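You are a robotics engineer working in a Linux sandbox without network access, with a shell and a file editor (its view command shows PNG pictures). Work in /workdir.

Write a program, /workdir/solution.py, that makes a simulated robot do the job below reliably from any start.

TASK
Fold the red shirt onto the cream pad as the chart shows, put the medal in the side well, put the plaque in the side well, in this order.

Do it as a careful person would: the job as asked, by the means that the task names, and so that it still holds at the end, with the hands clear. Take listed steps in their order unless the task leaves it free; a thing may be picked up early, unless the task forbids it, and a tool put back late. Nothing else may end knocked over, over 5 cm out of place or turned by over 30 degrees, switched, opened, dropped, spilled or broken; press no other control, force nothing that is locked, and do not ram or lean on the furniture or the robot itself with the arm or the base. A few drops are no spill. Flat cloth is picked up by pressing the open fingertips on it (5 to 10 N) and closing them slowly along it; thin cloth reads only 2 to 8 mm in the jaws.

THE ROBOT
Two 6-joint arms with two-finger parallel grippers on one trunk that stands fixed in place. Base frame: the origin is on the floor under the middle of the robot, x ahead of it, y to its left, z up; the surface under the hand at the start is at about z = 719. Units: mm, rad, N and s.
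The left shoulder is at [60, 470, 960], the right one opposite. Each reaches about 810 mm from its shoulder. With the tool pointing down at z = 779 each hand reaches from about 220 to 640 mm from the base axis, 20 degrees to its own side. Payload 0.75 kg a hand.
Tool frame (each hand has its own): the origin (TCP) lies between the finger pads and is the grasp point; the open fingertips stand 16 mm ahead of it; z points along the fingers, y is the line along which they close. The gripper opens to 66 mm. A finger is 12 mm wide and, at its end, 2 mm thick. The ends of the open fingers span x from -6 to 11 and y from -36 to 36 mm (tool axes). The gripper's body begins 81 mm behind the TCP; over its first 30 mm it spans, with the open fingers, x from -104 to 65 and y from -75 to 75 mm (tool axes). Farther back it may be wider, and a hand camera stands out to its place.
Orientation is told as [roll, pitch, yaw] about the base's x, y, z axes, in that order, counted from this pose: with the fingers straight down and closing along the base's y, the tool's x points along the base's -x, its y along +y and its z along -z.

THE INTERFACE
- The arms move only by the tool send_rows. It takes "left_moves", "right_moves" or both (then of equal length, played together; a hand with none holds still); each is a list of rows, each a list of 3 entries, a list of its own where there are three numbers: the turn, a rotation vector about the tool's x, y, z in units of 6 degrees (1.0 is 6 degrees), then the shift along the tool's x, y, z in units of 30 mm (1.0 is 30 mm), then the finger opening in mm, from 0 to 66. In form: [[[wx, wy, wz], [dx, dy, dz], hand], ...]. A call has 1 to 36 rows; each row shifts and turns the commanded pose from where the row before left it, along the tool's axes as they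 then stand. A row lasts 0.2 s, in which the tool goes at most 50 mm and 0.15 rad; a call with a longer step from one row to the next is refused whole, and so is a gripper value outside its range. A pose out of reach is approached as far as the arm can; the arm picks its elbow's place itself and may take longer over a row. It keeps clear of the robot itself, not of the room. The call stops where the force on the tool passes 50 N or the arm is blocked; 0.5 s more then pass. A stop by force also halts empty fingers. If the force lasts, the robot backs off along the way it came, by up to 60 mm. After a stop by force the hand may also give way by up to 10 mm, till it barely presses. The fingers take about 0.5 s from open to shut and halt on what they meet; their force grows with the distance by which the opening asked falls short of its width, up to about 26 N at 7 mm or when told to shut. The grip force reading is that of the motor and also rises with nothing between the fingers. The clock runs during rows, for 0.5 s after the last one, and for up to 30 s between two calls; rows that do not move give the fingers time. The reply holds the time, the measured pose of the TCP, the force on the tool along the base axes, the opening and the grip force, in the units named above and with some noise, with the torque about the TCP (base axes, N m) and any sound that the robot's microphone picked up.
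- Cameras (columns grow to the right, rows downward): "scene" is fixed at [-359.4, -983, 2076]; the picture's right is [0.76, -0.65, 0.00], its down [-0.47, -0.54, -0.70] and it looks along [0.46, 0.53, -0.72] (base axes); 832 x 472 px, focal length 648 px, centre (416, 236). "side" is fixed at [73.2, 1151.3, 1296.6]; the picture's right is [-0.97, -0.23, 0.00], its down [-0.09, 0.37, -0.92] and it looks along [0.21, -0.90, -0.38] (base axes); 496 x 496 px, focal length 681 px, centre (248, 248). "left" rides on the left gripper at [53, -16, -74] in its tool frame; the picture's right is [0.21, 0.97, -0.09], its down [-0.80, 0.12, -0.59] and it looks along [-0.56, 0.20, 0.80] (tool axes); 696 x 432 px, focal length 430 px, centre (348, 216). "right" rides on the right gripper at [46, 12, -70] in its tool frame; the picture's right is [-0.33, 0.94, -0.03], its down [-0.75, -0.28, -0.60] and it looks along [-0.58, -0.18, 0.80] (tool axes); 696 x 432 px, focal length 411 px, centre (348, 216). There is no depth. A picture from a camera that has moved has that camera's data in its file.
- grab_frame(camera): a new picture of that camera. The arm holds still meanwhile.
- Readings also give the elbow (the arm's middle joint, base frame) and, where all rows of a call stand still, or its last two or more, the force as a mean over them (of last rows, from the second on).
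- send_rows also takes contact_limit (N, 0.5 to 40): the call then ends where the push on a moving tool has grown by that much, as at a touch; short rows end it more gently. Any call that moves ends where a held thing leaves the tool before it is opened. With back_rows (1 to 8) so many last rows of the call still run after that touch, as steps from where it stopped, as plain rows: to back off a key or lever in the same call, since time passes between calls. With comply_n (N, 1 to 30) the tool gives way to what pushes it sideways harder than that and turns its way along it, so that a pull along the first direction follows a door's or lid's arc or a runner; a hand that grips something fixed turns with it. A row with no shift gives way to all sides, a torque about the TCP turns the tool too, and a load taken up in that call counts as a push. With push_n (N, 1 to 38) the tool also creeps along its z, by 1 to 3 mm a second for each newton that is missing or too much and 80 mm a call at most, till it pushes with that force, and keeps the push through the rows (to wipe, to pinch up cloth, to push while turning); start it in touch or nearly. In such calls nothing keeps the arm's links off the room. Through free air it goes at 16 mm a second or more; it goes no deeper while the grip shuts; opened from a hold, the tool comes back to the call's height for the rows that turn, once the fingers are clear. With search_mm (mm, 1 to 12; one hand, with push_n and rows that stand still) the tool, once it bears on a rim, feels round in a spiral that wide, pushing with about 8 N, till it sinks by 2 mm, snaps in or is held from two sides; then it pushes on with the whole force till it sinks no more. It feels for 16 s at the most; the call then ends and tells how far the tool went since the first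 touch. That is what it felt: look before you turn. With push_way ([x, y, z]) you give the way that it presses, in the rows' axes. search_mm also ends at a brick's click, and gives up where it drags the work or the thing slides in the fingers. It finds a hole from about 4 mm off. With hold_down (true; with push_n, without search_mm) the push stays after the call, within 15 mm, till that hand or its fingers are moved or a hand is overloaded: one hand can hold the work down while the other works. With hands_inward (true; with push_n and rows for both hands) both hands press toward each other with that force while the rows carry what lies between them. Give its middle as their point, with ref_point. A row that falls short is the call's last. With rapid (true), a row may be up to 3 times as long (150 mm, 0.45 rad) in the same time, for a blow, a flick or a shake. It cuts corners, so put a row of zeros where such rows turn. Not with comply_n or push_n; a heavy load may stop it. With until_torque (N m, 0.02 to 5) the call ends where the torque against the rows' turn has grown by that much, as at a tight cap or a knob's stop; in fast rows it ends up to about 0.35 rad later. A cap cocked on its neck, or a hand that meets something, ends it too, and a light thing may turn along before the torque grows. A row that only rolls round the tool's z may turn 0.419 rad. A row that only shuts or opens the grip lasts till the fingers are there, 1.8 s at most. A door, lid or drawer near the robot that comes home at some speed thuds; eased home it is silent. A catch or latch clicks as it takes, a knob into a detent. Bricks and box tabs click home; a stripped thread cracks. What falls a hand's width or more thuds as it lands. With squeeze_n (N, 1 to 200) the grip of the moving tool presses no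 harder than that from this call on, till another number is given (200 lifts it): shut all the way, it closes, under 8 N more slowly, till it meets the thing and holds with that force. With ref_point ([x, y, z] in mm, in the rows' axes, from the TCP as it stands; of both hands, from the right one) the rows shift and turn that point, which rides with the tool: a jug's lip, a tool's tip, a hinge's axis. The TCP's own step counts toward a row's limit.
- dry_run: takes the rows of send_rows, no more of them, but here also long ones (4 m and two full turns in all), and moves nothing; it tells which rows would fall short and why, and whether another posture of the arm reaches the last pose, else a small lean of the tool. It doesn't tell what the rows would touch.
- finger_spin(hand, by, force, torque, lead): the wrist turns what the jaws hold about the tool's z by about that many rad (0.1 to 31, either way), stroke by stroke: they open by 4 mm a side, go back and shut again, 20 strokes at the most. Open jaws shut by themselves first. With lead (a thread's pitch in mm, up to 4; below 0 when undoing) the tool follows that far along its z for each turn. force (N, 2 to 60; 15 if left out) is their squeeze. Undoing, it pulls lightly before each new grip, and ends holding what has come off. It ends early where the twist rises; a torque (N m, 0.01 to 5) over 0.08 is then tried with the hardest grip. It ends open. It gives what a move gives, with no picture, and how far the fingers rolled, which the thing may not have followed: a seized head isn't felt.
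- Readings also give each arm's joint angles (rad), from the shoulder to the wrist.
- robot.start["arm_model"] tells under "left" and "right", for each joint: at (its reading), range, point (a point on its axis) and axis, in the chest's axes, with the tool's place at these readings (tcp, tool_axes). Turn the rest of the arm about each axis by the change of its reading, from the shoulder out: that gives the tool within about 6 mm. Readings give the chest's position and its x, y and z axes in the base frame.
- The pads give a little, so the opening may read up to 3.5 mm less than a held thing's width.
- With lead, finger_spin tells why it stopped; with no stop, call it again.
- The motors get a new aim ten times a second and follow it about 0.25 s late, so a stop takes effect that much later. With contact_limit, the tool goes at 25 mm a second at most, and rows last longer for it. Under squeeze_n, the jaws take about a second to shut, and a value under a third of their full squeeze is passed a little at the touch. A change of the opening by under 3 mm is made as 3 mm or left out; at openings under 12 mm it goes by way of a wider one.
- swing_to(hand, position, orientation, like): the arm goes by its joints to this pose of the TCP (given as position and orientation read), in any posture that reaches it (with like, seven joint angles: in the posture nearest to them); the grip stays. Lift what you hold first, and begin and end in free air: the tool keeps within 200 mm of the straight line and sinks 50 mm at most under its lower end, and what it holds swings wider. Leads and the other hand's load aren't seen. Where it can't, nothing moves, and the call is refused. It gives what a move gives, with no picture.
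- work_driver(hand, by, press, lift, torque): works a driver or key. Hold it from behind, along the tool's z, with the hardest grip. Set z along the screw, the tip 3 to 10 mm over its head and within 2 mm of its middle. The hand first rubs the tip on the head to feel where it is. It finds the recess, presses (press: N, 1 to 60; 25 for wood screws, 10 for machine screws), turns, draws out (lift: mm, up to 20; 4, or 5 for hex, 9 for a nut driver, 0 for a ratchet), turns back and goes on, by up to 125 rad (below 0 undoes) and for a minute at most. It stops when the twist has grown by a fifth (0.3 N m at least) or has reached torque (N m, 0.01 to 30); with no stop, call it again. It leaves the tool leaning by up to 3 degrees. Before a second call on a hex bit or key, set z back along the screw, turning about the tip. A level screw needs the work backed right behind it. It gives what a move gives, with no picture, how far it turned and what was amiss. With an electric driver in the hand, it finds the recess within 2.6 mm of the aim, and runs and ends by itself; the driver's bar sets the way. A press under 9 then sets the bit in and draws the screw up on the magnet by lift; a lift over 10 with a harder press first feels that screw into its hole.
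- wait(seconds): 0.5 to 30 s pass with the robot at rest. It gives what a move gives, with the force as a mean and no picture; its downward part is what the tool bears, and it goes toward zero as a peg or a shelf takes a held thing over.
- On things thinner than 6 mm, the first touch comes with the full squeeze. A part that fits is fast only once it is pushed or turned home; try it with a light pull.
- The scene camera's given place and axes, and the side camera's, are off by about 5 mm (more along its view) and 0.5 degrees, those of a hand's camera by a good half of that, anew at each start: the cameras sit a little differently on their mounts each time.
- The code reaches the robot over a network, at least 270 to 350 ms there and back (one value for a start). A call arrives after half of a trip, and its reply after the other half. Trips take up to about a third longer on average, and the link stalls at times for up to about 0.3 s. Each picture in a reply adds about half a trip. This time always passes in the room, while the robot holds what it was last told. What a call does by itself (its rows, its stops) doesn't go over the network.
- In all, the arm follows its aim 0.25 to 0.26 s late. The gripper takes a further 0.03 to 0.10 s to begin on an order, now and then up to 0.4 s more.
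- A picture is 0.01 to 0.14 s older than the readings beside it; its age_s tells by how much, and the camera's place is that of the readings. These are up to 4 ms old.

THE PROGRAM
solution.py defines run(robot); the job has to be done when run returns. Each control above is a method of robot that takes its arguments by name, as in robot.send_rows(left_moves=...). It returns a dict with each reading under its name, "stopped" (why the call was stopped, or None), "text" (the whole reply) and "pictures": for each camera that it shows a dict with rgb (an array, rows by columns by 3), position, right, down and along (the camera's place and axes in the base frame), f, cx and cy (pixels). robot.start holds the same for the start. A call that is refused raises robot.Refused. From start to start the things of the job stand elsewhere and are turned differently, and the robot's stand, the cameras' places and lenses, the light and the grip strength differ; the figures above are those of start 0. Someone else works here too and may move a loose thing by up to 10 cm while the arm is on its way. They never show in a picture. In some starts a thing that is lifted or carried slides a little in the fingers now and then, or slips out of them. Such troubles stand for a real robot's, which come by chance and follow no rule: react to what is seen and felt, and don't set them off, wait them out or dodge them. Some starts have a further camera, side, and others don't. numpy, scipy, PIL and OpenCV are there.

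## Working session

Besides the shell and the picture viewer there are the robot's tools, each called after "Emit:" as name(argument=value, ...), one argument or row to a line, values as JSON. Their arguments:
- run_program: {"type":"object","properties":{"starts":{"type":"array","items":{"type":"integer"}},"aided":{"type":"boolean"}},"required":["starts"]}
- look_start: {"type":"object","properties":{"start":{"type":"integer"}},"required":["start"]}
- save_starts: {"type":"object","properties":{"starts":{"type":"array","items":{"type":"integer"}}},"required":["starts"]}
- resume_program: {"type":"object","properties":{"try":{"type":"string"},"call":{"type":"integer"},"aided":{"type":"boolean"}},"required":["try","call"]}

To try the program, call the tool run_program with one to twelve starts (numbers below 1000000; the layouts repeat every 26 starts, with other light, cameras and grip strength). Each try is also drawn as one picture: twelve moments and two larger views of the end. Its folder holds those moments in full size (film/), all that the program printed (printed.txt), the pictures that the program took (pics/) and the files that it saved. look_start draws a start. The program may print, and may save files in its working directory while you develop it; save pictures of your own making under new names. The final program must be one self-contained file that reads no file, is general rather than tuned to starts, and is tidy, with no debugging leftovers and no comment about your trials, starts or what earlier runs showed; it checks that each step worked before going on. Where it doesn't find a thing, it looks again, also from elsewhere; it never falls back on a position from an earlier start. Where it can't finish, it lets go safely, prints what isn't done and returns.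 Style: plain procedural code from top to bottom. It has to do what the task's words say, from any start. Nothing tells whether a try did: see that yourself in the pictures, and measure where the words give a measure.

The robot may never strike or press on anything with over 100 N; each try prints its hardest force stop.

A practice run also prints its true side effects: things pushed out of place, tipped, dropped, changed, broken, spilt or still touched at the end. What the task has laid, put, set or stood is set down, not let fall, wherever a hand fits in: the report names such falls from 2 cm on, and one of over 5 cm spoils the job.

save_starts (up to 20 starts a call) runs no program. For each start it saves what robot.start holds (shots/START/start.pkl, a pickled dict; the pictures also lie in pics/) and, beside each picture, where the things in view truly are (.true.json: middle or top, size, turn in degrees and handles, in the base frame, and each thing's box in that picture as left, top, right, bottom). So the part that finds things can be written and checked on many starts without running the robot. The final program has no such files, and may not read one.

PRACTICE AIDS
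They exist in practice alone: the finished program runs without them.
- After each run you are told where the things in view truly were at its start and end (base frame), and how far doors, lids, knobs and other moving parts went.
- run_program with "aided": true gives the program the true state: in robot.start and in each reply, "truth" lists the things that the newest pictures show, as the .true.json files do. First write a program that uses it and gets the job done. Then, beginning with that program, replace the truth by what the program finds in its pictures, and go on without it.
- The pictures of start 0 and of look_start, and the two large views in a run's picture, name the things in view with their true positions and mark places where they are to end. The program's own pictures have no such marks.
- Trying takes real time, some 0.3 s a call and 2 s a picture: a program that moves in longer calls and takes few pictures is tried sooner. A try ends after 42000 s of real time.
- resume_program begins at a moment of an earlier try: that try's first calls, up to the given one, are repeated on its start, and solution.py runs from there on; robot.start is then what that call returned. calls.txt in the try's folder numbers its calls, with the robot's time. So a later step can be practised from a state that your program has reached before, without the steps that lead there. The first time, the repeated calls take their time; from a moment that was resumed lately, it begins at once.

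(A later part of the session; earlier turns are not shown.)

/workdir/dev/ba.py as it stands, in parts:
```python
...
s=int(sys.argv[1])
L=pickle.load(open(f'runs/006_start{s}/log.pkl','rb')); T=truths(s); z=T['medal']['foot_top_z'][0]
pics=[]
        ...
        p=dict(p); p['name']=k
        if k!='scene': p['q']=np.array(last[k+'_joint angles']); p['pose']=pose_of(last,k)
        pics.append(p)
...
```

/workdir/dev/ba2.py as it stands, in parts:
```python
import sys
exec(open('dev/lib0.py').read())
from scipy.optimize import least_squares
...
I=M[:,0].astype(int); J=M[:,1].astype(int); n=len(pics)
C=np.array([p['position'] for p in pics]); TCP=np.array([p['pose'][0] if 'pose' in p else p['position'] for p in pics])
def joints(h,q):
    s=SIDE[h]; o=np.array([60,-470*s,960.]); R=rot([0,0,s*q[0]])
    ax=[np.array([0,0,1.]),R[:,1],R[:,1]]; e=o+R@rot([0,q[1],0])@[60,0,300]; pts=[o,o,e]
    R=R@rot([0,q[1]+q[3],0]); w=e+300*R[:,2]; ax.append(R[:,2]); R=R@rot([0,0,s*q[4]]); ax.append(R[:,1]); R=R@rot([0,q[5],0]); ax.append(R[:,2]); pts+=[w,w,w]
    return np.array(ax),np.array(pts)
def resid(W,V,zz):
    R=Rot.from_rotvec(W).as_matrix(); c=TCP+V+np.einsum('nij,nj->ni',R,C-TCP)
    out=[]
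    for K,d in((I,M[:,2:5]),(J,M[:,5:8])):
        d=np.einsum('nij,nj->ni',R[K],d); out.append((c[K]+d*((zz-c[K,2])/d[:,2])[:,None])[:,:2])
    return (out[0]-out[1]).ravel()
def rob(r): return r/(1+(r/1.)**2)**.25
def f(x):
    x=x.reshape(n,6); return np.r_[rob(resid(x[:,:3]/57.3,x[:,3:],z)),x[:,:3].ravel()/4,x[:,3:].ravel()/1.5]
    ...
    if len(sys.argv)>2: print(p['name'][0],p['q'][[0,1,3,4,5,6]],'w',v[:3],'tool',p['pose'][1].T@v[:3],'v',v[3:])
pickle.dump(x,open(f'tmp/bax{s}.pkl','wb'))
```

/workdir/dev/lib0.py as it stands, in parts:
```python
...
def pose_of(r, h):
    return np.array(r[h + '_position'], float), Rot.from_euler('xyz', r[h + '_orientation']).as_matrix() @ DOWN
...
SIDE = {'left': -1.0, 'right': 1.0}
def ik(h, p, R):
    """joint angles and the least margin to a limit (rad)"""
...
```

```bash
cd /workdir; cat > dev/ba3.py <<'E'
import sys
src=open('dev/ba2.py').read(); exec(src[:src.index('def f(x)')])
def basis(p,parts):
    h=p['name']; tp,tR=p['pose']; ax,pts=joints(h,p['q'])
    Jm=np.vstack([ax.T/57.3,np.cross(ax,tp-pts).T/57.3]); cols=[]; sig=[]
    if 't' in parts:
        cols+=[np.r_[tR[:,k]/57.3,0,0,0] for k in range(3)]+[np.r_[0,0,0,tR[:,k]] for k in range(3)]; sig+=[3]*3+[3]*3
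    if 'o' in parts: cols+=list(Jm.T[:5]); sig+=[1]*5
    coms=[(pts[1]+pts[2])/2,(pts[2]+pts[3])/2,pts[3]+tR[:,2]*80]; ms=[.8,.75,1.0]
    tau=np.array([sum(m*np.cross(c-pts[k],[0,0,-9.81e-3])@ax[k] for c,m in list(zip(coms,ms))[min(max(k-1,0),2):]) for k in range(6)])
    if 'g' in parts: cols+=[Jm[:,k]*tau[k] for k in (1,2,3,4)]; sig+=[.2,.3,3,3]
    if 'b' in parts: cols+=[Jm[:,k]*np.tanh(tau[k]/0.05) for k in (3,4)]; sig+=[1,1]
    return np.array(cols).T,np.array(sig,float)
for parts in ['t','to','tg','tog','togb']:
    B=[basis(p,parts) for p in pics[:-1]]; m=len(B[0][1]); sig=np.r_[B[0][1],B[0][1],.4,.4,.4,5,5,5,8]
    A=np.zeros((n,6,2*m+7))
    for i,p in enumerate(pics[:-1]):
        o=0 if p['name']=='left' else m; A[i,:,o:o+m]=B[i][0]
    A[-1,:,2*m:2*m+6]=np.diag([1/57.3]*3+[1]*3)
    def g(x): y=A@x; return resid(y[:,:3],y[:,3:],z+x[-1])
    x=least_squares(lambda x:np.r_[rob(g(x))/4,x/sig],np.zeros(2*m+7)).x
    print(parts,'res',np.percentile(abs(g(x)),[50,90]),'dz',x[-1].round(1))
    if parts in('t','tog'): print('  L',x[:m]);print('  R',x[m:2*m]);print('  S',x[2*m:-1])
E
for s in 14 8 24 3; do echo == $s; python3 dev/ba3.py $s; done
```

```text
== 14
t res [ 3.63 10.63] dz -3.0
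  L [ 1.07  1.96  4.06 -5.5   4.48 -0.11]
  R [-0.43  0.87  3.15 -1.51  0.67 -6.32]
  S [-0.4  -0.57  0.04  1.43 -0.87  1.92]
to res [0.59 4.69] dz 2.1
tg res [3.3  9.19] dz -8.4
tog res [0.6  4.51] dz 3.5
  L [-0.19  0.52  4.45 -1.53  0.17  2.79  0.78 -1.75  0.87 -1.55  2.    0.08  0.02  0.38  0.73]
  R [ 0.26 -0.25  2.61  1.72  1.07 -6.38 -0.24 -0.63  0.01  1.8   1.18  0.04  0.02 -0.05 -0.18]
  S [-0.42 -0.41 -0.06  0.84 -1.08  1.66]
togb res [0.61 4.35] dz 3.3
== 8
t res [ 4.9  16.57] dz -2.3
  L [ 1.98  1.6   1.52 -0.99 11.41 -2.58]
  R [  2.1    0.26   0.02 -11.28   2.45   8.5 ]
  S [ 0.15  0.32 -0.38 -2.2  14.44 -8.33]
to res [0.43 1.78] dz -0.5
tg res [ 4.43 13.67] dz -2.1
tog res [0.41 1.74] dz 0.6
  L [-0.28  0.27  1.79  1.47  2.75  3.3   0.77 -0.18 -0.03 -2.74  0.96  0.01 -0.04 -0.   -0.07]
  R [ 0.33 -0.18 -1.   -6.02 -2.19  0.22  0.54 -0.02 -0.16 -2.28  1.2   0.03 -0.01 -0.08  0.09]
  S [ 0.23  0.29  0.12 -2.93  2.47 -6.94]
togb res [0.4  1.73] dz 0.3
== 24
t res [ 3.18 10.74] dz -2.9
  L [-0.35  0.55  2.51  0.88  0.32  4.54]
  R [-0.8   1.13  2.35  0.06 -1.98 -6.38]
  S [ 0.17  0.29  0.63 -2.01  5.35 -0.63]
to res [0.37 1.6 ] dz 0.6
tg res [2.76 9.53] dz -11.2
tog res [0.35 1.55] dz 1.9
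  L [ 0.16  0.45  3.01  1.    2.65  3.76 -0.43 -0.21 -0.    0.43  0.57  0.01 -0.04  0.11  0.27]
  R [ 0.39  0.06  1.81  0.96 -1.56 -2.62 -1.04 -0.6   0.53  2.47  0.79  0.02 -0.01 -0.1  -0.2 ]
  S [ 0.11  0.23  0.04 -1.2   3.63 -2.29]
togb res [0.35 1.54] dz 2.2
== 3
t res [ 6.06 21.25] dz 11.1
  L [ 2.49  0.5   2.64  1.9  12.35 -2.66]
  R [ -0.39   1.     2.59 -13.69  -6.01  17.91]
  S [ 0.63 -0.18 -0.17  4.51 22.86 -1.89]
to res [1.33 5.77] dz 17.0
tg res [ 5.41 19.58] dz 11.0
tog res [1.05 5.2 ] dz 17.0
  L [-0.1  -0.18  3.63  1.39  2.36  8.07  0.76 -2.57  0.27 -5.02  0.94  0.05  0.11  1.49  1.41]
  R [ -0.1   -0.32   0.9    2.18  -0.63 -11.34  -0.15  -1.61   0.79  -1.59   2.74   0.3   -0.18  -1.45  -1.46]
  S [ 0.61  0.29 -0.2  -3.49 -3.76  5.66]
togb res [1.03 5.04] dz 16.1
```

```bash
cd /workdir; cat > dev/ba4.py <<'E'
import sys
src=open('dev/ba2.py').read(); exec(src[:src.index('def f(x)')])
x0=pickle.load(open(f'tmp/bax{s}.pkl','rb'))
keep=np.linalg.norm(resid(x0[:,:3]/57.3,x0[:,3:],z).reshape(-1,2),axis=1)<2.5
M=M[keep];I=I[keep];J=J[keep]
def basis(p,parts):
    h=p['name']; tp,tR=p['pose']; ax,pts=joints(h,p['q'])
    Jm=np.vstack([ax.T/57.3,np.cross(ax,tp-pts).T/57.3]); cols=[]; sig=[]
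    cols+=list(Jm.T); sig+=[1,1.5,1,3,3,3]
    cols+=[np.r_[tR[:,k]/57.3,0,0,0] for k in range(2)]+[np.r_[0,0,0,tR[:,k]] for k in range(3)]; sig+=[.3]*2+[3]*3
    if 'w' in parts: cols+=list(np.eye(6)[3:]); sig+=[10]*3
    coms=[(pts[1]+pts[2])/2,(pts[2]+pts[3])/2,pts[3]+tR[:,2]*80]; ms=[.8,.75,1.0]
    tau=np.array([sum(m*np.cross(c-pts[k],[0,0,-9.81e-3])@ax[k] for c,m in list(zip(coms,ms))[min(max(k-1,0),2):]) for k in range(6)])
    if 'g' in parts: cols+=[Jm[:,k]*tau[k] for k in (1,2,3,4)]; sig+=[.2,.3,3,3]
    return np.array(cols).T,np.array(sig,float)
for parts in ['','w','wg']:
    B=[basis(p,parts) for p in pics[:-1]]; m=len(B[0][1]); sig=np.r_[B[0][1],B[0][1],.4,.4,.4,5,5,5,0.5]
    A=np.zeros((n,6,2*m+7))
    for i,p in enumerate(pics[:-1]):
        o=0 if p['name']=='left' else m; A[i,:,o:o+m]=B[i][0]
    A[-1,:,2*m:2*m+6]=np.diag([1/57.3]*3+[1]*3)
    def g(x): y=A@x; return resid(y[:,:3],y[:,3:],z+x[-1])
    x=least_squares(lambda x:np.r_[rob(g(x))/2,x/sig],np.zeros(2*m+7)).x
    print(parts,'res',np.percentile(abs(g(x)),[50,90]),'dz',x[-1].round(1))
    if parts!='wg': print('  L',x[:m]);print('  R',x[m:2*m]);print('  S',x[2*m:-1])
e=np.linalg.norm(g(x).reshape(-1,2),axis=1)
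print(np.array([np.median(e[(I==i)|(J==i)]) for i in range(n)]).round(1))
y=A@x; print('tcp err L',y[:20,3:].mean(0),y[:20,3:].std(0),'R',y[20:40,3:].mean(0),y[20:40,3:].std(0))
E
for s in 14 8 24 3; do echo == $s; python3 dev/ba4.py $s 2>/dev/null; done
```

```text
== 14
 res [0.49 3.19] dz 1.5
  L [ 0.87 -0.25  0.21 -1.49  2.22  4.54 -0.13  0.22 -0.32  0.48  0.67]
  R [-0.3   0.01 -0.29  1.78  1.24  2.54  0.26 -0.33  2.25  0.94 -5.9 ]
  S [-0.4  -0.41 -0.04  0.73 -0.87  1.76]
w res [0.52 3.01] dz -0.0
  L [ 0.45 -0.59  0.28 -1.51  2.26  4.49 -0.14  0.23 -0.36  0.35  0.89  1.5   3.56 -3.99]
  R [-0.51 -0.09 -0.17  1.81  1.09  2.62  0.28 -0.21  1.82  1.35 -5.61 -3.72  0.07 -0.61]
  S [-0.37 -0.39 -0.12  0.55 -0.91  1.71]
wg res [0.54 2.99] dz 0.0
[1.8 1.2 0.9 7.  2.2 2.2 0.9 1.2 2.  1.3 1.3 2.6 1.  2.2 7.2 1.5 0.9 1.1 5.4 1.2 0.5 0.5 0.9 0.5 0.6 0.6 0.5 0.7 0.7 0.5 0.5 0.4 0.6 0.6 0.5 0.4 0.5 0.9 0.8 0.5 0.7]
tcp err L [-6.75  8.33 -1.79] [1.7  2.5  1.79] R [-8.03 -0.34  7.02] [2.6  1.85 2.07]
== 8
== 24
== 3
```

```bash
cd /workdir; for s in 8 24 3; do echo == $s; python3 dev/ba2.py $s; python3 dev/ba4.py $s 2>/dev/null | tail -7; done;  python3 dev/ba2.py 3 v | head -21
```

```text
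== 8
free 0.32407820307884094
w res [0.37 1.19] dz 0.1
  L [ 0.33  0.02 -0.26 -2.73  0.93  1.76 -0.3   0.26  1.52  2.68  3.79  7.91  0.56  0.8 ]
  R [ 0.15  0.63 -0.51 -2.27  1.29 -1.    0.32 -0.28 -5.48 -2.28  0.37  1.33 -0.56  1.86]
  S [ 0.26  0.35 -0.24 -2.31  0.   -7.78]
wg res [0.36 1.16] dz 0.1
[0.6 0.9 0.6 0.5 0.5 0.6 0.5 0.8 0.5 0.7 0.6 0.6 0.6 0.7 0.6 0.7 0.6 0.6 0.6 0.5 0.7 0.8 0.7 2.1 0.7 0.8 0.7 0.6 0.7 0.7 0.8 1.  0.8 0.8 0.7 0.7 0.7 1.  0.8 0.8 0.7]
tcp err L [ 1.52 -1.44 -0.33] [2.28 2.64 2.04] R [ 4.68 -5.02 -2.54] [4.55 4.12 3.21]
== 24
free 0.3497191905797479
  L [-0.25 -0.02 -0.25  0.45  0.61  3.01  0.17  0.38  1.33  2.67  2.92  0.34 -3.98 -2.2 ]
  R [-0.89 -0.24  0.33  2.47  0.78  1.78  0.39  0.06  1.05 -1.58 -1.76  2.71 -4.31  0.07]
  S [ 0.04  0.28  0.22 -0.76  2.07 -4.59]
wg res [0.32 1.11] dz 0.0
[ 0.7  0.7  0.7  0.6  2.7  1.  11.2  0.8  0.6  0.7  0.6  0.5  0.8  0.7  0.6  0.7  0.6  1.   0.6  0.7  0.6  0.6  0.5  0.6  0.6  0.7  0.5  0.6  0.5  0.5  0.5  0.6  0.6
  0.6  0.6  0.6  0.6  0.6  0.6  0.5  0.8]
tcp err L [-2.03 -2.73 -3.17] [2.51 2.   0.89] R [-1.27 -7.04  2.54] [1.43 1.47 2.68]
== 3
free 0.4150919360980936
w res [0.72 3.39] dz 0.0
  L [  1.19  -2.51   0.62  -4.94   1.19   3.53  -0.06  -0.12   0.79   2.46  -0.75  -3.41   4.45 -29.41]
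  R [ 0.11  3.78 -1.15 -1.39  2.09  1.03 -0.1  -0.35  2.76 -0.29 -2.48  1.33  3.71 16.05]
  S [ 0.23  0.41  0.    0.52 -2.04  2.92]
wg res [0.66 3.19] dz 0.0
[6.  0.7 3.  7.3 0.6 0.7 0.9 0.8 2.2 0.8 0.8 0.7 8.6 0.9 0.8 0.8 2.3 0.6 0.7 3.6 2.4 1.2 6.1 1.5 2.5 1.4 2.3 2.7 2.3 3.8 1.  2.  1.9 2.5 1.8 1.3 4.3 1.4 1.6 1.2 2.6]
tcp err L [-11.45   2.09 -10.89] [2.92 3.01 2.77] R [-0.07 -3.3  -5.81] [3.12 2.24 4.89]
free 0.4150919360980936
l [ 0.73  0.67  0.75 -0.43  1.45 -1.94] w [-1.84  4.47 -1.93] tool [-0.44 -4.99  1.44] v [ 1.27  1.72 -7.93]
l [ 0.47  0.09  1.84  0.01  1.14 -0.23] w [-4.62  2.29 -0.64] tool [ 5.05 -1.19  0.29] v [-2.37  8.31 -5.68]
l [ 1.07  0.49  1.28 -0.22  1.39 -0.68] w [-0.87  4.76 -0.65] tool [ 4.31 -2.03  1.04] v [-0.34  1.78 -1.94]
l [ 0.52  0.74  1.08  0.14  1.38 -0.15] w [-4.67  3.03 -1.07] tool [ 5.51 -0.14  1.32] v [2.54 2.22 2.84]
l [0.77 0.54 1.31 0.15 1.55 1.4 ] w [-4.4   4.19 -0.45] tool [0.7  5.74 1.94] v [-1.38 -1.21 -1.4 ]
l [0.59 0.81 0.79 0.01 1.56 1.77] w [-3.99  3.17 -1.8 ] tool [-1.41  4.87  1.89] v [ 1.51  0.75 -6.18]
l [1.   0.67 0.54 0.08 2.06 0.32] w [-2.56  3.95 -3.39] tool [3.98 1.46 3.97] v [-1.51  4.04 -3.47]
l [0.69 0.3  1.78 0.21 1.11 0.76] w [-4.4   3.34  0.25] tool [3.82 3.99 0.  ] v [-1.02  2.54 -2.82]
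l [0.95 0.72 1.02 0.2  1.67 0.09] w [-4.74  4.43 -1.22] tool [ 5.84 -0.28  3.08] v [ 1.45  4.23 -2.21]
l [0.85 0.35 1.76 0.13 0.93 0.31] w [-3.56  3.23  0.79] tool [ 4.58  1.11 -1.24] v [ 0.69  3.26 -3.58]
l [ 0.53  0.35  1.67  0.01  1.17 -0.51] w [-4.79  2.61 -0.51] tool [ 4.7  -2.73  0.7 ] v [ 0.5   6.93 -5.29]
l [0.73 0.41 1.21 0.17 1.69 1.61] w [-4.31  3.92 -1.56] tool [-0.56  5.48  2.46] v [-1.75 -0.5   0.44]
l [0.72 0.96 0.73 0.17 0.98 1.93] w [-0.87  1.71 -1.03] tool [-1.55  1.53  0.01] v [-2.3   3.15  2.43]
l [0.74 0.38 1.44 0.28 1.45 1.48] w [-4.37  3.51 -0.7 ] tool [0.3  5.46 1.4 ] v [-1.39 -1.52  0.42]
l [ 0.45  0.56  1.29  0.01  1.36 -2.09] w [-6.    3.54 -1.38] tool [-2.88 -6.22  1.88] v [ 8.33  3.85 -7.03]
l [0.66 0.38 1.39 0.27 1.62 0.39] w [-5.51  3.62 -0.95] tool [5.63 2.43 2.6 ] v [0.89 3.09 2.79]
l [ 0.83  0.42  1.07  0.05  1.74 -0.33] w [-3.13  4.18 -2.24] tool [ 4.9  -1.02  2.7 ] v [-0.73  0.46  0.66]
l [0.71 0.29 1.49 0.17 1.44 0.38] w [-4.54  3.46 -1.01] tool [5.19 2.12 1.48] v [-1.59  3.35  0.48]
l [0.46 0.22 1.61 0.22 1.15 1.97] w [-3.97  1.83 -0.79] tool [-2.    3.96  0.06] v [ 0.09 -0.23 -2.69]
l [ 0.83  0.23  1.39 -0.07  1.36 -1.46] w [-2.03  3.55 -1.53] tool [ 1.23 -4.09  0.93] v [-3.12 -2.39 -0.57]
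```

```bash
cd /workdir; cat > tmp/a.py <<'E'
exec(open('dev/lib0.py').read())
np.set_printoptions(precision=2,suppress=True,linewidth=170)
src=open('dev/ba2.py').read(); exec(src[src.index('def joints'):src.index('def resid')])
for s in (8,14,24,3):
  L=pickle.load(open(f'runs/006_start{s}/log.pkl','rb'))
  for h in('left','right'):
    rows=[];prev=None
    for tag,r,c in L:
        if tag=='grab': continue
        qc=ik(h,*c[h])[0]; q=np.array(r[h+'_joint angles'])
        if prev is not None and abs(qc-prev).max()>1e-6:
            ax,pts=joints(h,q); tR=pose_of(r,h)[1]
            coms=[(pts[1]+pts[2])/2,(pts[2]+pts[3])/2,pts[3]+tR[:,2]*80]; ms=[.8,.75,1.0]
            tau=np.array([sum(m*np.cross(c_-pts[k],[0,0,-9.81e-3])@ax[k] for c_,m in list(zip(coms,ms))[min(max(k-1,0),2):]) for k in range(6)])
            sg=np.array([SIDE[h],1,1,SIDE[h],1,SIDE[h]])
            k=[0,1,3,4,5,6]; rows.append([(q-qc)[k]*57.3,(qc-prev)[k],tau*sg])
        prev=qc
    rows=np.array(rows); out=[]
    for j in range(6):
        e,d,t=rows[:,:,j].T; ok=abs(d)>0.04
        A=np.c_[np.sign(d),t if j not in(0,5) else np.ones_like(t)][ok]; x=np.linalg.lstsq(A,e[ok],rcond=None)[0]
        out.append(f'{x} {np.std(A@x-e[ok]):.2f}')
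    print(s,h[0],' | '.join(out))
print(rows[:,2].mean(0),rows[:,2].std(0))
print(rows[:,:,1].T);print(rows[:,:,2].T)
E
python3 tmp/a.py
```

```text
8 l [-0.23  0.01] 0.14 | [-0.75  0.15] 0.16 | [-0.6   0.11] 0.19 | [-0.14  0.71] 0.14 | [-0.18 -0.05] 0.14 | [-0.36  0.  ] 0.14
8 r [-0.23  0.02] 0.10 | [-0.7   0.15] 0.14 | [-0.43  0.13] 0.15 | [-0.14  0.69] 0.17 | [-0.08  0.76] 0.15 | [-0.41 -0.09] 0.14
14 l [-0.15  0.05] 0.15 | [-0.81  0.15] 0.14 | [-0.55  0.14] 0.20 | [-0.16  0.59] 0.12 | [-0.1  0.1] 0.16 | [-0.42 -0.1 ] 0.14
14 r [-0.19  0.01] 0.11 | [-0.67  0.15] 0.14 | [-0.56  0.14] 0.16 | [-0.17  0.8 ] 0.16 | [-0.14  0.66] 0.14 | [-0.47 -0.08] 0.15
24 l [-0.19  0.04] 0.16 | [-0.7   0.15] 0.14 | [-0.51  0.13] 0.26 | [-0.24  0.52] 0.18 | [-0.11  1.53] 0.12 | [-0.3  -0.04] 0.15
24 r [-0.25  0.02] 0.11 | [-0.65  0.15] 0.12 | [-0.45  0.12] 0.13 | [-0.04  0.88] 0.13 | [-0.09  0.29] 0.15 | [-0.41 -0.01] 0.13
3 l [-0.18  0.02] 0.17 | [-0.74  0.15] 0.16 | [-0.49  0.12] 0.25 | [-0.12  0.6 ] 0.16 | [-0.14  1.05] 0.20 | [-0.46 -0.05] 0.16
3 r [-0.27  0.07] 0.14 | [-0.73  0.15] 0.14 | [-0.46  0.11] 0.17 | [-0.2   0.55] 0.16 | [-0.12  0.49] 0.14 | [-0.34 -0.  ] 0.19
[ 0.    7.29  3.79 -0.04 -0.09  0.  ] [0.   1.45 0.27 0.23 0.17 0.  ]
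[[ 0.51  1.33  0.37  0.43  0.63  1.52  0.6   1.67  1.72  0.54  1.83  0.67  2.01  0.54  0.59  0.76  1.73  0.4   0.63  2.32  0.86]
 [ 0.96 -0.63  0.48  0.14  0.01 -0.52  0.65 -0.58 -0.09  0.55 -0.15  0.05 -0.27  0.14  0.04  0.   -0.22  0.34  0.04 -0.12 -0.82]
 [ 8.21  4.63  7.94  8.28  8.72  5.61  9.2   6.28  5.94  8.14  7.67  7.93  7.13  7.38  7.98  7.56  6.82  7.84  8.39  8.46  2.99]]
[[ 0.92 -0.06  1.06  1.06 -0.05 -0.04  0.88 -0.01 -0.35  0.79  0.14 -0.18  0.73 -0.12  0.85  0.12  1.09  0.17  0.66 -0.24  0.15]
 [-0.36  0.9  -0.88 -0.2   0.16  0.59 -0.79  0.01  0.56 -0.28  0.08  0.04 -0.13  0.31 -0.55  0.31 -0.12  0.23 -0.45  0.06  0.49]
 [ 3.51  3.37  3.98  3.62  4.02  3.6   3.93  3.81  4.01  3.36  3.5   3.62  4.12  3.76  4.16  3.72  4.12  3.45  3.8   4.29  3.88]]
```

```bash
cd /workdir; cat > tmp/a.py <<'E'
exec(open('dev/lib0.py').read())
np.set_printoptions(precision=3,suppress=True,linewidth=170)
src=open('dev/ba2.py').read(); exec(src[src.index('def joints'):src.index('def resid')])
ALL=[]
for s in (8,14,24,3):
  L=pickle.load(open(f'runs/006_start{s}/log.pkl','rb'))
  for h in('left','right'):
    rows=[];prev=None
    for tag,r,c in L:
        if tag=='grab': continue
        qc=ik(h,*c[h])[0]; q=np.array(r[h+'_joint angles'])
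        if prev is not None and abs(qc-prev).max()>1e-6:
            ax,pts=joints(h,q); tp,tR=pose_of(r,h)
            coms=[(pts[1]+pts[2])/2,(pts[2]+pts[3])/2,pts[3]+tR[:,2]*80]; ms=[.8,.75,1.0]
            tau=np.array([sum(m*np.cross(c_-pts[k],[0,0,-9.81e-3])@ax[k] for c_,m in list(zip(coms,ms))[min(max(k-1,0),2):]) for k in range(6)])
            jt=np.cross(ax,tp-pts)@r[h+'_force']/1000+ax@r[h+'_torque']
            sg=np.array([SIDE[h],1,1,SIDE[h],1,SIDE[h]])
            k=[0,1,3,4,5,6]; rows.append([(q-qc)[k]*57.3,jt*sg,tau*sg,(ik(h,tp,tR)[0]-q)[k]*57.3])
        prev=qc
    rows=np.array(rows); out=[]; ALL.append(rows)
    for j in range(6):
        e,d,t,_=rows[:,:,j].T
        A=np.c_[d,t if j not in(0,5) else np.ones_like(t)]; x=np.linalg.lstsq(A,e,rcond=None)[0]
        out.append(f'{x} {np.std(A@x-e):.2f}')
    print(s,h[0],' | '.join(out))
rows=np.vstack(ALL); print(rows[:,3].std(0))
for j in range(6):
    e,d,t,_=rows[:,:,j].T
    A=np.c_[d,t if j not in(0,5) else np.ones_like(t)]; x=np.linalg.lstsq(A,e,rcond=None)[0]; print(x,np.std(A@x-e))
E
python3 tmp/a.py
```

```text
8 l [ 0.368 -0.013] 0.26 | [-0.534  0.16 ] 0.70 | [0.494 0.093] 0.25 | [-0.118  1.167] 0.18 | [-0.074  0.725] 0.18 | [8.097 0.016] 0.21
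8 r [0.05  0.021] 0.26 | [-0.194  0.134] 0.67 | [0.407 0.101] 0.23 | [-0.303  1.041] 0.20 | [-0.072  0.835] 0.16 | [ 8.349 -0.075] 0.28
14 l [-0.137  0.075] 0.22 | [-2.033  0.167] 0.46 | [0.499 0.137] 0.20 | [0.353 0.973] 0.17 | [-0.108  0.661] 0.16 | [ 9.162 -0.038] 0.24
14 r [0.013 0.032] 0.21 | [-0.628  0.133] 0.60 | [0.482 0.106] 0.16 | [0.54  1.232] 0.18 | [-0.069  0.74 ] 0.18 | [ 8.131 -0.033] 0.26
24 l [-0.314  0.085] 0.23 | [-0.708  0.157] 0.63 | [0.449 0.112] 0.28 | [0.914 1.155] 0.23 | [-0.027  1.963] 0.17 | [ 7.005 -0.081] 0.24
24 r [0.181 0.01 ] 0.27 | [-0.641  0.128] 0.56 | [0.441 0.098] 0.13 | [-0.365  0.927] 0.12 | [-0.013  0.443] 0.17 | [ 9.091 -0.053] 0.22
3 l [0.114 0.033] 0.25 | [-1.457  0.187] 0.60 | [0.455 0.104] 0.30 | [-0.661  1.346] 0.17 | [-0.013  1.682] 0.22 | [ 7.819 -0.035] 0.32
3 r [0.46  0.002] 0.27 | [0.45 0.13] 0.68 | [0.461 0.094] 0.28 | [0.353 1.05 ] 0.22 | [-0.051  0.604] 0.18 | [ 5.549 -0.012] 0.29
[0.041 0.048 0.077 0.062 0.073 0.051]
[0.059 0.04 ] 0.25731586687387714
[-0.588  0.144] 0.6628844070981286
[0.466 0.106] 0.24200581170142893
[0.189 1.076] 0.20083479392773082
[-0.048  0.856] 0.19659411523611117
[ 7.841 -0.043] 0.26590675635134164
```

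```bash
cd /workdir; cat > dev/lib1.py <<'E'
import pickle, time
import numpy as np, cv2
from scipy.spatial.transform import Rotation
np.set_printoptions(precision=1, suppress=True, linewidth=200)
HANDS = ('left', 'right')
SIDE = {'left': -1.0, 'right': 1.0}
DOWN = np.diag([-1.0, 1.0, -1.0])
UP = np.array([0.0, 0.0, 1.0])
TIP = np.array([2.5, 0.0, 16.0])
FRICTION = np.radians([0.21, 0.72, 0.5, 0.15, 0.12, 0.4])
SAG = np.radians([0, 0.15, 0.125, 0.65, 0.6, 0])
S = {}
ARM = {}
LOG = []
OUT = open('out.txt', 'w')
def say(*a): print(*a, file=OUT, flush=True)
def rot(v): return Rotation.from_rotvec(v).as_matrix()
def rvec(R): return Rotation.from_matrix(R).as_rotvec()
def unit(v): return np.asarray(v, float) / max(np.linalg.norm(v), 1e-9)
def shoulder(h): return np.array([60.0, -470.0 * SIDE[h], 960.0])
def fk(h, q):
    R = rot([0, 0, q[0]]); o = shoulder(h)
    axes = [UP, R[:, 1], R[:, 1]]
    elbow = o + R @ rot([0, q[1], 0]) @ [60, 0, 300]
    R = R @ rot([0, q[1] + q[2], 0]); wrist = elbow + 300 * R[:, 2]
    axes.append(R[:, 2]); R = R @ rot([0, 0, q[3]])
    axes.append(R[:, 1]); R = R @ rot([0, q[4], 0]) @ rot([0, 0, q[5]])
    axes.append(R[:, 2])
    return wrist + 200 * R[:, 2], R, np.array(axes), np.array([o, o, elbow, wrist, wrist, wrist])
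def ik(h, p, R):
    w = p - 200 * R[:, 2] - shoulder(h)
    a = np.arctan2(w[1], w[0]); r = np.hypot(w[0], w[1]); d = np.linalg.norm(w)
    up = np.arctan2(r, w[2]) - np.arccos(min((3600 + d * d) / (611.88 * d), 1))
    fore = np.arctan2(r - 305.94 * np.sin(up), w[2] - 305.94 * np.cos(up))
    M = (rot([0, 0, a]) @ rot([0, fore, 0])).T @ R
    q = np.array([a, up - 0.1974, fore - up + 0.1974, np.arctan2(M[1, 2], M[0, 2]), np.arccos(np.clip(M[2, 2], -1, 1)), np.arctan2(M[2, 1], -M[2, 0])])
    return q, min(1.2217 - q[1], (603 - d) / 150, 3.1 - q[2], 2.199 - q[4], q[4] - 0.1, 3.05 - abs(q[3]), 3.05 - abs(q[5]))
def sag(h, q):
    p, R, axes, at = fk(h, q)
    links = [((at[1] + at[2]) / 2, 0.8), ((at[2] + at[3]) / 2, 0.75), (at[3] + 80 * R[:, 2], 1.0)]
    return SAG * [sum(m * np.cross(c - at[k], -9.81e-3 * UP) @ axes[k] for c, m in links[int(np.clip(k - 1, 0, 2)):]) for k in range(6)]
def reading(h, r=None):
    r = r or S['last']
    return np.array(r[h + '_position'], float), Rotation.from_euler('xyz', r[h + '_orientation']).as_matrix() @ DOWN
def tip(h):
    p, R = reading(h); return p + R @ TIP
def init(robot):
    S.update(robot=robot, last=robot.start, t0=time.time())
    for h in HANDS:
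        p, R = reading(h)
        w = robot.start[h + '_gripper_width']
        ARM[h] = dict(cmd=(p, R), aim=(p + R @ TIP, R), play=np.zeros(6), grip=0.0 if w < 20 else min(w, 66.), lost=False)
def note(r, tag=''):
    if 'left_position' in r: S['last'] = r
    LOG.append((tag, dict(r), {h: dict(ARM[h]) for h in HANDS}))
    return r
def dump(): pickle.dump(LOG, open('log.pkl', 'wb'))
def extra(r):
    return {k: v for k, v in r.items() if k not in ('truth', 'text', 'pictures', 't', 'stopped') and not k.startswith(('left_', 'right_', 'chest')) and 'allow' not in k}
def show(hs, tag=''):
    r = S['last']
    for h in ([hs] if isinstance(hs, str) else hs):
        p, R = reading(h); a = ARM[h]['aim']
        say(tag, '#%d' % len(LOG), 't', r['t'], 'real %d' % (time.time() - S['t0']), h[0], tip(h), 'err', tip(h) - a[0], np.degrees(rvec(R @ a[1].T)), 'F', r[h + '_force'], 'w', r[h + '_gripper_width'], r[h + '_grip_force'], str(extra(r) or '')[:150])
def rows_for(h, path):
    arm = ARM[h]; rows = []
    before = ik(h, arm['aim'][0] - arm['aim'][1] @ TIP, arm['aim'][1])[0]
    for p, R, grip in path:
        q, margin = ik(h, p - R @ TIP, R)
        if margin < 0: say('UNREACHABLE', h, p, margin)
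        arm['play'] = np.clip(arm['play'] + (q - before) / 0.004, -1, 1); before = q
        cp, cR = fk(h, q - sag(h, q) + FRICTION * arm['play'])[:2]
        p0, R0 = arm['cmd']
        rows.append([(rvec(R0.T @ cR) / np.radians(6)).tolist(), (R0.T @ (cp - p0) / 30).tolist(), float(grip)])
        arm.update(cmd=(cp, cR), aim=(p, R), grip=grip)
    return rows
def follow(paths, **kw):
    rows = {h: rows_for(h, path) for h, path in paths.items()}
    n = len(next(iter(rows.values())))
    if any(np.linalg.norm(r[1]) * 30 > 49.5 or np.linalg.norm(r[0]) * 6 > 8.5 for v in rows.values() for r in v): kw['rapid'] = True
    for i in range(0, n, 36):
        r = note(S['robot'].send_rows(**{h + '_moves': v[i:i + 36] for h, v in rows.items()}, **kw), 'move')
        if r['stopped']: break
    for h in paths:
        arm = ARM[h]
        if r['stopped'] or 'push_n' in kw:
            if r['stopped']:
                d = tip(h) - arm['aim'][0]; d[:2] *= 'contact_limit' not in kw
                arm.update(cmd=(arm['cmd'][0] + d, arm['cmd'][1]), aim=(arm['aim'][0] + d, arm['aim'][1]))
            arm['lost'] = True
    return r
def trim(h):
    arm = ARM[h]; arm['cmd'] = (arm['cmd'][0] + tip(h) - arm['aim'][0], arm['cmd'][1])
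def line(a, b, n):
    w = rvec(a[1].T @ b[1])
    return [(a[0] + (np.array(b[0], float) - a[0]) * t, a[1] @ rot(w * t), b[2]) for t in np.arange(1, n + 1) / n]
def move(*stations, step=35., **kw):
    at = {h: ARM[h]['aim'] for h in stations[0]}; paths = {h: [] for h in at}
    for goals in stations:
        n = int(np.ceil(max(max(np.linalg.norm(g[0] - at[h][0]) / step, np.linalg.norm(rvec(at[h][1].T @ g[1])) / max(0.12, step / 290), 1e-3) for h, g in goals.items())))
        for h, g in goals.items():
            paths[h] += line(at[h], g, n); at[h] = paths[h][-1]
    return follow(paths, **kw)
def still(hs, grips, **kw):
    return follow({h: [(*ARM[h]['aim'], g) for g in grips] for h in ([hs] if isinstance(hs, str) else hs)}, **kw)
def grab(*cs):
    for c in cs: r = note(S['robot'].grab_frame(camera=c), 'grab')
    return r
def ori(yaw=0., tilt=0., toward=0.):
    return rot(np.array([np.sin(toward), -np.cos(toward), 0]) * tilt) @ rot([0, 0, yaw]) @ DOWN
def bearing(h, p): d = np.array(p)[:2] - shoulder(h)[:2]; return np.arctan2(d[1], d[0])
def truth(r, name):
    for t in r.get('truth', []):
        if t['name'] == name: return t
def shirt(tag=''):
    t = truth(LOG[-1][1], 'red shirt')
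    if t: say(tag, 'shirt', np.array(t['own_corners'] + [t['neck']]).astype(int).tolist(), 'open', t['lies_open'], 'top', t['top_z'])
    return t
E
cat > dev/e4.py <<'E'
def run(robot):
    init(robot)
    z=truth(robot.start,'medal')['foot_top_z'][0]; say(z)
    P={'left':np.array([520,200,z]),'right':np.array([560,-160,z])}
    R={'left':ori(-0.5),'right':ori(0.55,0.4,0.55)}
    def at(dz,g,hs=HANDS): return {h:(P[h]+dz*UP,R[h],g) for h in hs}
    move(at(100,40)); show(HANDS,'hover')
    move(at(12,40)); show(HANDS,'low')
    still(HANDS,[40]*6,push_n=7); show(HANDS,'push')
    move(at(50,40)); show(HANDS,'up')
    for h in HANDS: trim(h)
    move(at(12,40)); show(HANDS,'low')
    still(HANDS,[40,0],push_n=7); show(HANDS,'push,close')
    move(at(50,0)); show(HANDS,'up')
    for h in HANDS: trim(h)
    move(at(12,40)); show(HANDS,'low')
    still(HANDS,[40]*12+[20,0],push_n=7); show(HANDS,'push12,close')
    move(at(50,0)); show(HANDS,'up')
    for h in HANDS: trim(h)
    move(at(12,40)); show(HANDS,'low')
    for dz in(4,0,-4,-8,-12,-16):
        move(at(dz,40)); show(HANDS,dz)
    move(at(50,40)); show(HANDS,'up')
    move(at(15,40)); show(HANDS,'low')
    move(at(-15,40),step=4,contact_limit=5); show(HANDS,'touch')
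    move(at(50,40)); show(HANDS,'up')
    dump()
E
cat dev/lib1.py dev/e4.py > solution.py
```

```text
(no output)
```

Emit:
run_program(
  starts=[8],
  aided=true,
)

```text
start 8: the program ran to its end; ended at 32 s after 21 calls; force stops 0; side effects: none; picture: runs/007_start8/film.png
truly, at the start (base frame, mm): red shirt middle [399.0, -20.0, 746.0], its own corners (two of the hem, then the upper outer ends) [[344.0, -24.0, 727.0], [405.0, -16.0, 726.0], [408.0, -90.0, 726.0], [400.0, 103.0, 726.0]], the middle of its top edge [455.0, -4.0, 726.0], 22% lying open; medal middle [324.0, -254.0, 735.0], turned -107.0 degrees; side well top [395.0, 351.0, 730.0], turned -89.0 degrees; plaque middle [437.0, -257.0, 733.0], turned -157.0 degrees; shadow box middle [392.0, 461.0, 740.0], turned -89.0 degrees
truly, at the end (base frame, mm): red shirt middle [399.0, -20.0, 746.0], its own corners (two of the hem, then the upper outer ends) [[344.0, -24.0, 727.0], [405.0, -16.0, 726.0], [408.0, -90.0, 726.0], [400.0, 103.0, 726.0]], the middle of its top edge [455.0, -4.0, 726.0], 22% lying open; medal middle [324.0, -254.0, 735.0], turned -107.0 degrees; side well top [395.0, 351.0, 730.0], turned -89.0 degrees; plaque middle [437.0, -257.0, 733.0], turned -157.0 degrees; shadow box middle [392.0, 461.0, 740.0], turned -89.0 degrees; pad middle [391.0, 504.0, 738.0]; folding chart middle [900.0, -146.0, 857.0], turned -86.0 degrees; spotted backing board middle [679.0, 522.0, 729.0], turned 93.0 degrees; large picture frame middle [679.0, 522.0, 732.0], turned 93.0 degrees; grey frame glass middle [679.0, 522.0, 731.0], turned 93.0 degrees; picture frame middle [914.0, 248.0, 831.0], turned -98.0 degrees; white frame pane middle [917.0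, 248.0, 828.0], turned -98.0 degrees; white frame backing board middle [919.0, 248.0, 828.0], turned -98.0 degrees; two pickups picture middle [919.0, 247.0, 836.0], its own corners [[887.0, 338.0, 735.0], [863.0, 169.0, 734.0], [944.0, 159.0, 938.0], [965.0, 325.0, 936.0]], 43% lying open; white frame strut middle [956.0, 242.0, 787.0], turned to 38.4 degrees (shut 0.0, open 38.0)
truly, parts that move: white frame strut turns from 0 (shut) to 38 (open) degrees: 38.4 at the start, 38.4 to 38.4 on the way, 38.4 at the end
```

```bash
cd /workdir; cat $(ls -d runs/* | tail -1)/out.txt
```

```text
725.0
hover #1 t 2.7 real 1 l [522.7 197.9 835.3] err [ 2.7 -2.1 10.3] [-1.  -1.   0.1] F [-4.1, 2.5, 0.6] w 39.9 0.1 
hover #1 t 2.7 real 1 r [ 562.7 -156.4  837.5] err [ 2.7  3.6 12.5] [ 1.1 -0.8 -0.1] F [-2.3, -1.3, -0.1] w 39.9 0.2 
low #2 t 4.2 real 3 l [525.1 196.7 748. ] err [ 5.1 -3.3 11. ] [-0.8 -0.7 -0.1] F [-0.6, 0.0, 0.2] w 39.9 0.1 
low #2 t 4.2 real 3 r [ 562.9 -155.3  749.2] err [ 2.9  4.7 12.2] [ 0.9 -0.5 -0. ] F [-1.3, -0.1, 1.7] w 39.9 0.0 
push #3 t 6.3 real 4 l [523.7 197.5 726.9] err [  3.7  -2.5 -10.1] [-0.6 -0.3 -0.1] F [-2.2, 1.7, 1.2] w 39.9 0.0 
push #3 t 6.3 real 4 r [ 566.7 -153.5  731.1] err [ 6.7  6.5 -5.9] [ 0.5 -0.5  0.2] F [-9.6, -5.6, 7.2] w 39.9 0.0 
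up #4 t 7.5 real 5 l [524.5 197.  764.5] err [  4.5  -3.  -10.5] [-0.7 -0.4 -0.1] F [-0.9, 0.3, -1.6] w 39.9 0.1 
up #4 t 7.5 real 5 r [ 568.4 -152.3  765.9] err [ 8.4  7.7 -9.1] [ 0.9 -0.5  0.1] F [1.5, 2.0, -2.1] w 39.9 0.0 
low #5 t 8.8 real 6 l [522.5 198.3 741.5] err [ 2.5 -1.7  4.5] [-1.  -1.  -0.1] F [0.7, 0.0, 0.9] w 39.9 0.0 
low #5 t 8.8 real 6 r [ 560.8 -156.   742. ] err [0.8 4.  5. ] [ 1.2 -0.7  0.3] F [-0.6, 0.0, 0.8] w 39.9 0.0 
push,close #6 t 10.2 real 7 l [521.1 199.4 735.9] err [ 1.1 -0.6 -1.1] [-0.7 -0.7 -0.1] F [-0.5, -0.4, 0.6] w 0.0 22.8 
push,close #6 t 10.2 real 7 r [ 559.1 -157.6  734.8] err [-0.9  2.4 -2.2] [ 0.7 -0.4  0.4] F [-3.3, -1.4, 1.5] w 0.0 22.8 
up #7 t 11.6 real 8 l [520.1 199.9 773. ] err [ 0.1 -0.1 -2. ] [-0.7 -0.7 -0.3] F [-0.1, -0.4, -2.1] w 0.0 22.6 
up #7 t 11.6 real 8 r [ 561.  -156.9  773.8] err [ 1.   3.1 -1.2] [ 1.  -0.7  0.1] F [2.7, 2.2, -1.9] w 0.0 22.6 
low #8 t 12.9 real 9 l [521.7 199.1 739. ] err [ 1.7 -0.9  2. ] [-0.9 -1.  -0.2] F [0.2, -0.3, 0.9] w 39.9 0.0 
low #8 t 12.9 real 9 r [ 559.2 -158.6  737.6] err [-0.8  1.4  0.6] [ 1.  -0.5  0.2] F [-1.4, -1.0, 1.6] w 39.9 0.1 
push12,close #9 t 17.2 real 12 l [521.3 201.5 723.8] err [  1.3   1.5 -13.2] [-0.8 -0.6 -0.2] F [-5.3, 2.8, 7.0] w 0.0 23.1 
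push12,close #9 t 17.2 real 12 r [ 560.1 -154.   730.2] err [ 0.1  6.  -6.8] [ 0.9 -0.5  0.5] F [-6.5, -1.8, 5.2] w 0.0 22.8 
up #10 t 18.4 real 14 l [522.8 200.5 761.6] err [  2.8   0.5 -13.4] [-1.1 -0.9 -0.2] F [2.2, -2.3, -1.6] w 0.0 22.4 
up #10 t 18.4 real 14 r [ 562.8 -156.9  765.7] err [ 2.8  3.1 -9.3] [ 0.9 -0.8  0.3] F [4.7, 2.4, -2.5] w 0.0 22.7 
low #11 t 19.7 real 14 l [520.7 202.1 736.7] err [ 0.7  2.1 -0.3] [-0.8 -0.9 -0.2] F [1.5, 0.4, 1.5] w 39.9 0.1 
low #11 t 19.7 real 14 r [ 559.5 -159.2  737.2] err [-0.5  0.8  0.2] [ 0.8 -0.6  0.3] F [-1.8, -0.9, 1.0] w 39.9 0.1 
4 #12 t 20.8 real 15 l [518.6 203.5 725.4] err [-1.4  3.5 -3.6] [-0.5 -0.4 -0.2] F [-2.2, 1.7, 0.4] w 39.9 0.1 
4 #12 t 20.8 real 15 r [ 559.2 -159.2  731.1] err [-0.8  0.8  2.1] [ 0.7 -0.5  0.4] F [-5.1, -2.7, 3.0] w 39.9 0.1 
0 #13 t 21.8 real 16 l [519.1 203.2 724.9] err [-0.9  3.2 -0.1] [-0.6 -0.5 -0.2] F [-4.9, 4.2, 5.6] w 40.1 0.5 
0 #13 t 21.8 real 16 r [ 560.2 -158.7  731.2] err [0.2 1.3 6.2] [ 1.  -0.8  0.3] F [-7.9, -4.8, 8.3] w 39.9 0.0 
-4 #14 t 22.9 real 17 l [519.6 203.2 724.7] err [-0.4  3.2  3.7] [-0.4 -0.2 -0.1] F [-11.6, 7.3, 13.9] w 40.1 0.4 
-4 #14 t 22.9 real 17 r [ 560.6 -158.7  730.7] err [0.6 1.3 9.7] [ 0.9 -0.6  0.3] F [-18.0, -10.3, 16.9] w 39.9 0.0 
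-8 #15 t 24.0 real 17 l [519.8 203.2 724.5] err [-0.2  3.2  7.5] [-0.3 -0.1  0.2] F [-12.0, 7.6, 17.7] w 40.1 0.4 
-8 #15 t 24.0 real 17 r [ 561.1 -158.5  730.3] err [ 1.1  1.5 13.3] [ 0.9 -0.6  0.3] F [-19.8, -12.6, 23.0] w 39.9 0.1 
-12 #16 t 25.0 real 18 l [519.9 203.3 724. ] err [-0.1  3.3 11. ] [-0.3 -0.1  0.2] F [-20.7, 12.8, 25.6] w 39.9 0.3 
-12 #16 t 25.0 real 18 r [ 561.4 -158.4  730. ] err [ 1.4  1.6 17. ] [ 0.9 -0.6  0.4] F [-23.4, -15.5, 28.5] w 39.9 0.0 
-16 #17 t 26.1 real 19 l [520.1 203.4 723.8] err [ 0.1  3.4 14.8] [-0.3 -0.   0.2] F [-20.7, 12.2, 29.2] w 39.9 0.0 
-16 #17 t 26.1 real 19 r [ 561.5 -158.4  729.9] err [ 1.5  1.6 20.9] [ 0.8 -0.6  0.3] F [-29.1, -19.0, 32.1] w 39.9 0.1 
up #18 t 27.4 real 20 l [523.7 200.4 771.4] err [ 3.7  0.4 -3.6] [-1.1 -1.1 -0.1] F [1.6, -0.3, -1.4] w 39.9 0.0 
up #18 t 27.4 real 20 r [ 559.6 -161.6  775.4] err [-0.4 -1.6  0.4] [ 0.9 -0.6  0.2] F [3.5, 1.7, -0.7] w 39.9 0.1 
low #19 t 28.4 real 21 l [522.7 201.3 737.8] err [ 2.7  1.3 -2.2] [-0.9 -0.9 -0.1] F [0.8, 0.4, 0.8] w 39.9 0.1 
low #19 t 28.4 real 21 r [ 557.1 -161.8  738.8] err [-2.9 -1.8 -1.2] [ 0.9 -0.3  0.4] F [-1.9, -0.9, 1.5] w 39.9 0.0 
touch #20 t 30.2 real 22 l [521.2 202.2 726.4] err [1.2 2.2 0. ] [-0.7 -0.7  0.1] F [-0.3, 0.6, -0.6] w 39.9 0.1 {'stopped in row 5 (right hand)': "the force on the tool changed by as much as was asked; the commanded pose now lies on the row's line, as far along 
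touch #20 t 30.2 real 22 r [ 560.  -161.3  731.1] err [-0.  -1.3  0. ] [ 0.5 -0.5  0.5] F [-1.5, 0.1, 6.1] w 40.1 0.7 {'stopped in row 5 (right hand)': "the force on the tool changed by as much as was asked; the commanded pose now lies on the row's line, as far along 
up #21 t 31.5 real 23 l [523.1 200.9 781.6] err [3.1 0.9 6.6] [-1.2 -1.5 -0.1] F [4.4, -2.0, -1.7] w 39.9 0.0 
up #21 t 31.5 real 23 r [ 558.7 -162.5  777.2] err [-1.3 -2.5  2.2] [ 1.  -1.1  0.4] F [3.7, 2.2, -1.5] w 39.9 0.0 
```

```bash
cd /workdir; python3 - <<'E'
s=open('dev/lib1.py').read()
s=s.replace("ARM[h] = dict(cmd=(p, R), aim","q = ik(h, p, R)[0]\n        ARM[h] = dict(cmd=fk(h, q - sag(h, q))[:2], aim")
s+='''
def lean(h, p, yaw, least=0., need=0.06):
    b = bearing(h, p)
    for t in np.arange(least, 1.9, 0.03):
        R = ori(yaw, t, b)
        if ik(h, np.array(p, float) - R @ TIP, R)[1] > need: return R
    say('NO LEAN', h, p); return ori(yaw, 0.8, b)
def at(h, p, yaw, g, least=0.): return (np.array(p, float), lean(h, p, yaw, least), g)
def mount(h):
    if h + 'cam' not in S:
        pic = S['robot'].start['pictures'].get(h) if len(LOG) == 0 else None
        pic = pic or grab(h)['pictures'][h]
        p, R = reading(h)
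        S[h + 'cam'] = R.T @ (np.array(pic['position']) - p), R.T @ np.array([pic['right'], pic['down'], pic['along']]).T
    return S[h + 'cam']
def pinch(hs, opening, n=6, f=7, seq=None):
    still(hs, [opening] * n + (seq or [opening / 2, 0]), push_n=f)
    for h in hs:
        d = np.array([0, 0, tip(h)[2] - 3 - ARM[h]['aim'][0][2]]); a = ARM[h]
        a.update(cmd=(a['cmd'][0] + d, a['cmd'][1]), aim=(a['aim'][0] + d, a['aim'][1]))
    show(hs, 'pinch')
PARK = {'left': (np.array([270, 620, 1080.]), ori(0.6), 66), 'right': (np.array([270, -560, 1150.]), ori(-0.4), 66)}
'''
open('dev/lib1.py','w').write(s)
E
cat > dev/e5.py <<'E'
def run(robot):
    init(robot)
    z=truth(robot.start,'medal')['foot_top_z'][0]
    sh=truth(robot.start,'red shirt'); c=np.array(sh['centre']); c[2]=z
    d=np.array(sh['own_corners'][3])-c; psi=np.arctan2(d[1],d[0])-np.pi/2
    p=c+rot([0,0,psi])@[-12,105,0]; yaw=psi-np.pi/2
    move({'left':at('left',p+100*UP,yaw,66),'right':PARK['right']},step=45)
    move({'left':at('left',p+8*UP,yaw,66)}); show('left')
    pinch(['left'],66)
    top=np.array([440,-40,z+540.]); b=bearing('left',top)
    move({'left':at('left',p+[0,-30,250],yaw,0,.3)},{'left':at('left',top,b,0)},step=45); show('left'); shirt('hang'); trim('left')
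    q=np.array([330,-400,z+190.]); 
    move({'right':(q,ori(1.2,0.85,1.2),66)},step=45); show('right'); shirt('hang')
    grab('right')
    move({'left':at('left',top+[0,0,-90],b,0)},{'left':at('left',top+[0,100,-290],b,0,.6)},{'left':at('left',top+[0,320,-420],b,0,.6)}); shirt('laid')
    move({'right':(np.array([400,-170,z+250.]),ori(1.0,-0.3,1.0),66)},step=45); show('right')
    grab('right','scene'); shirt('laid')
    dump()
E
cat dev/lib1.py dev/e5.py > solution.py
```

```text
(no output)
```

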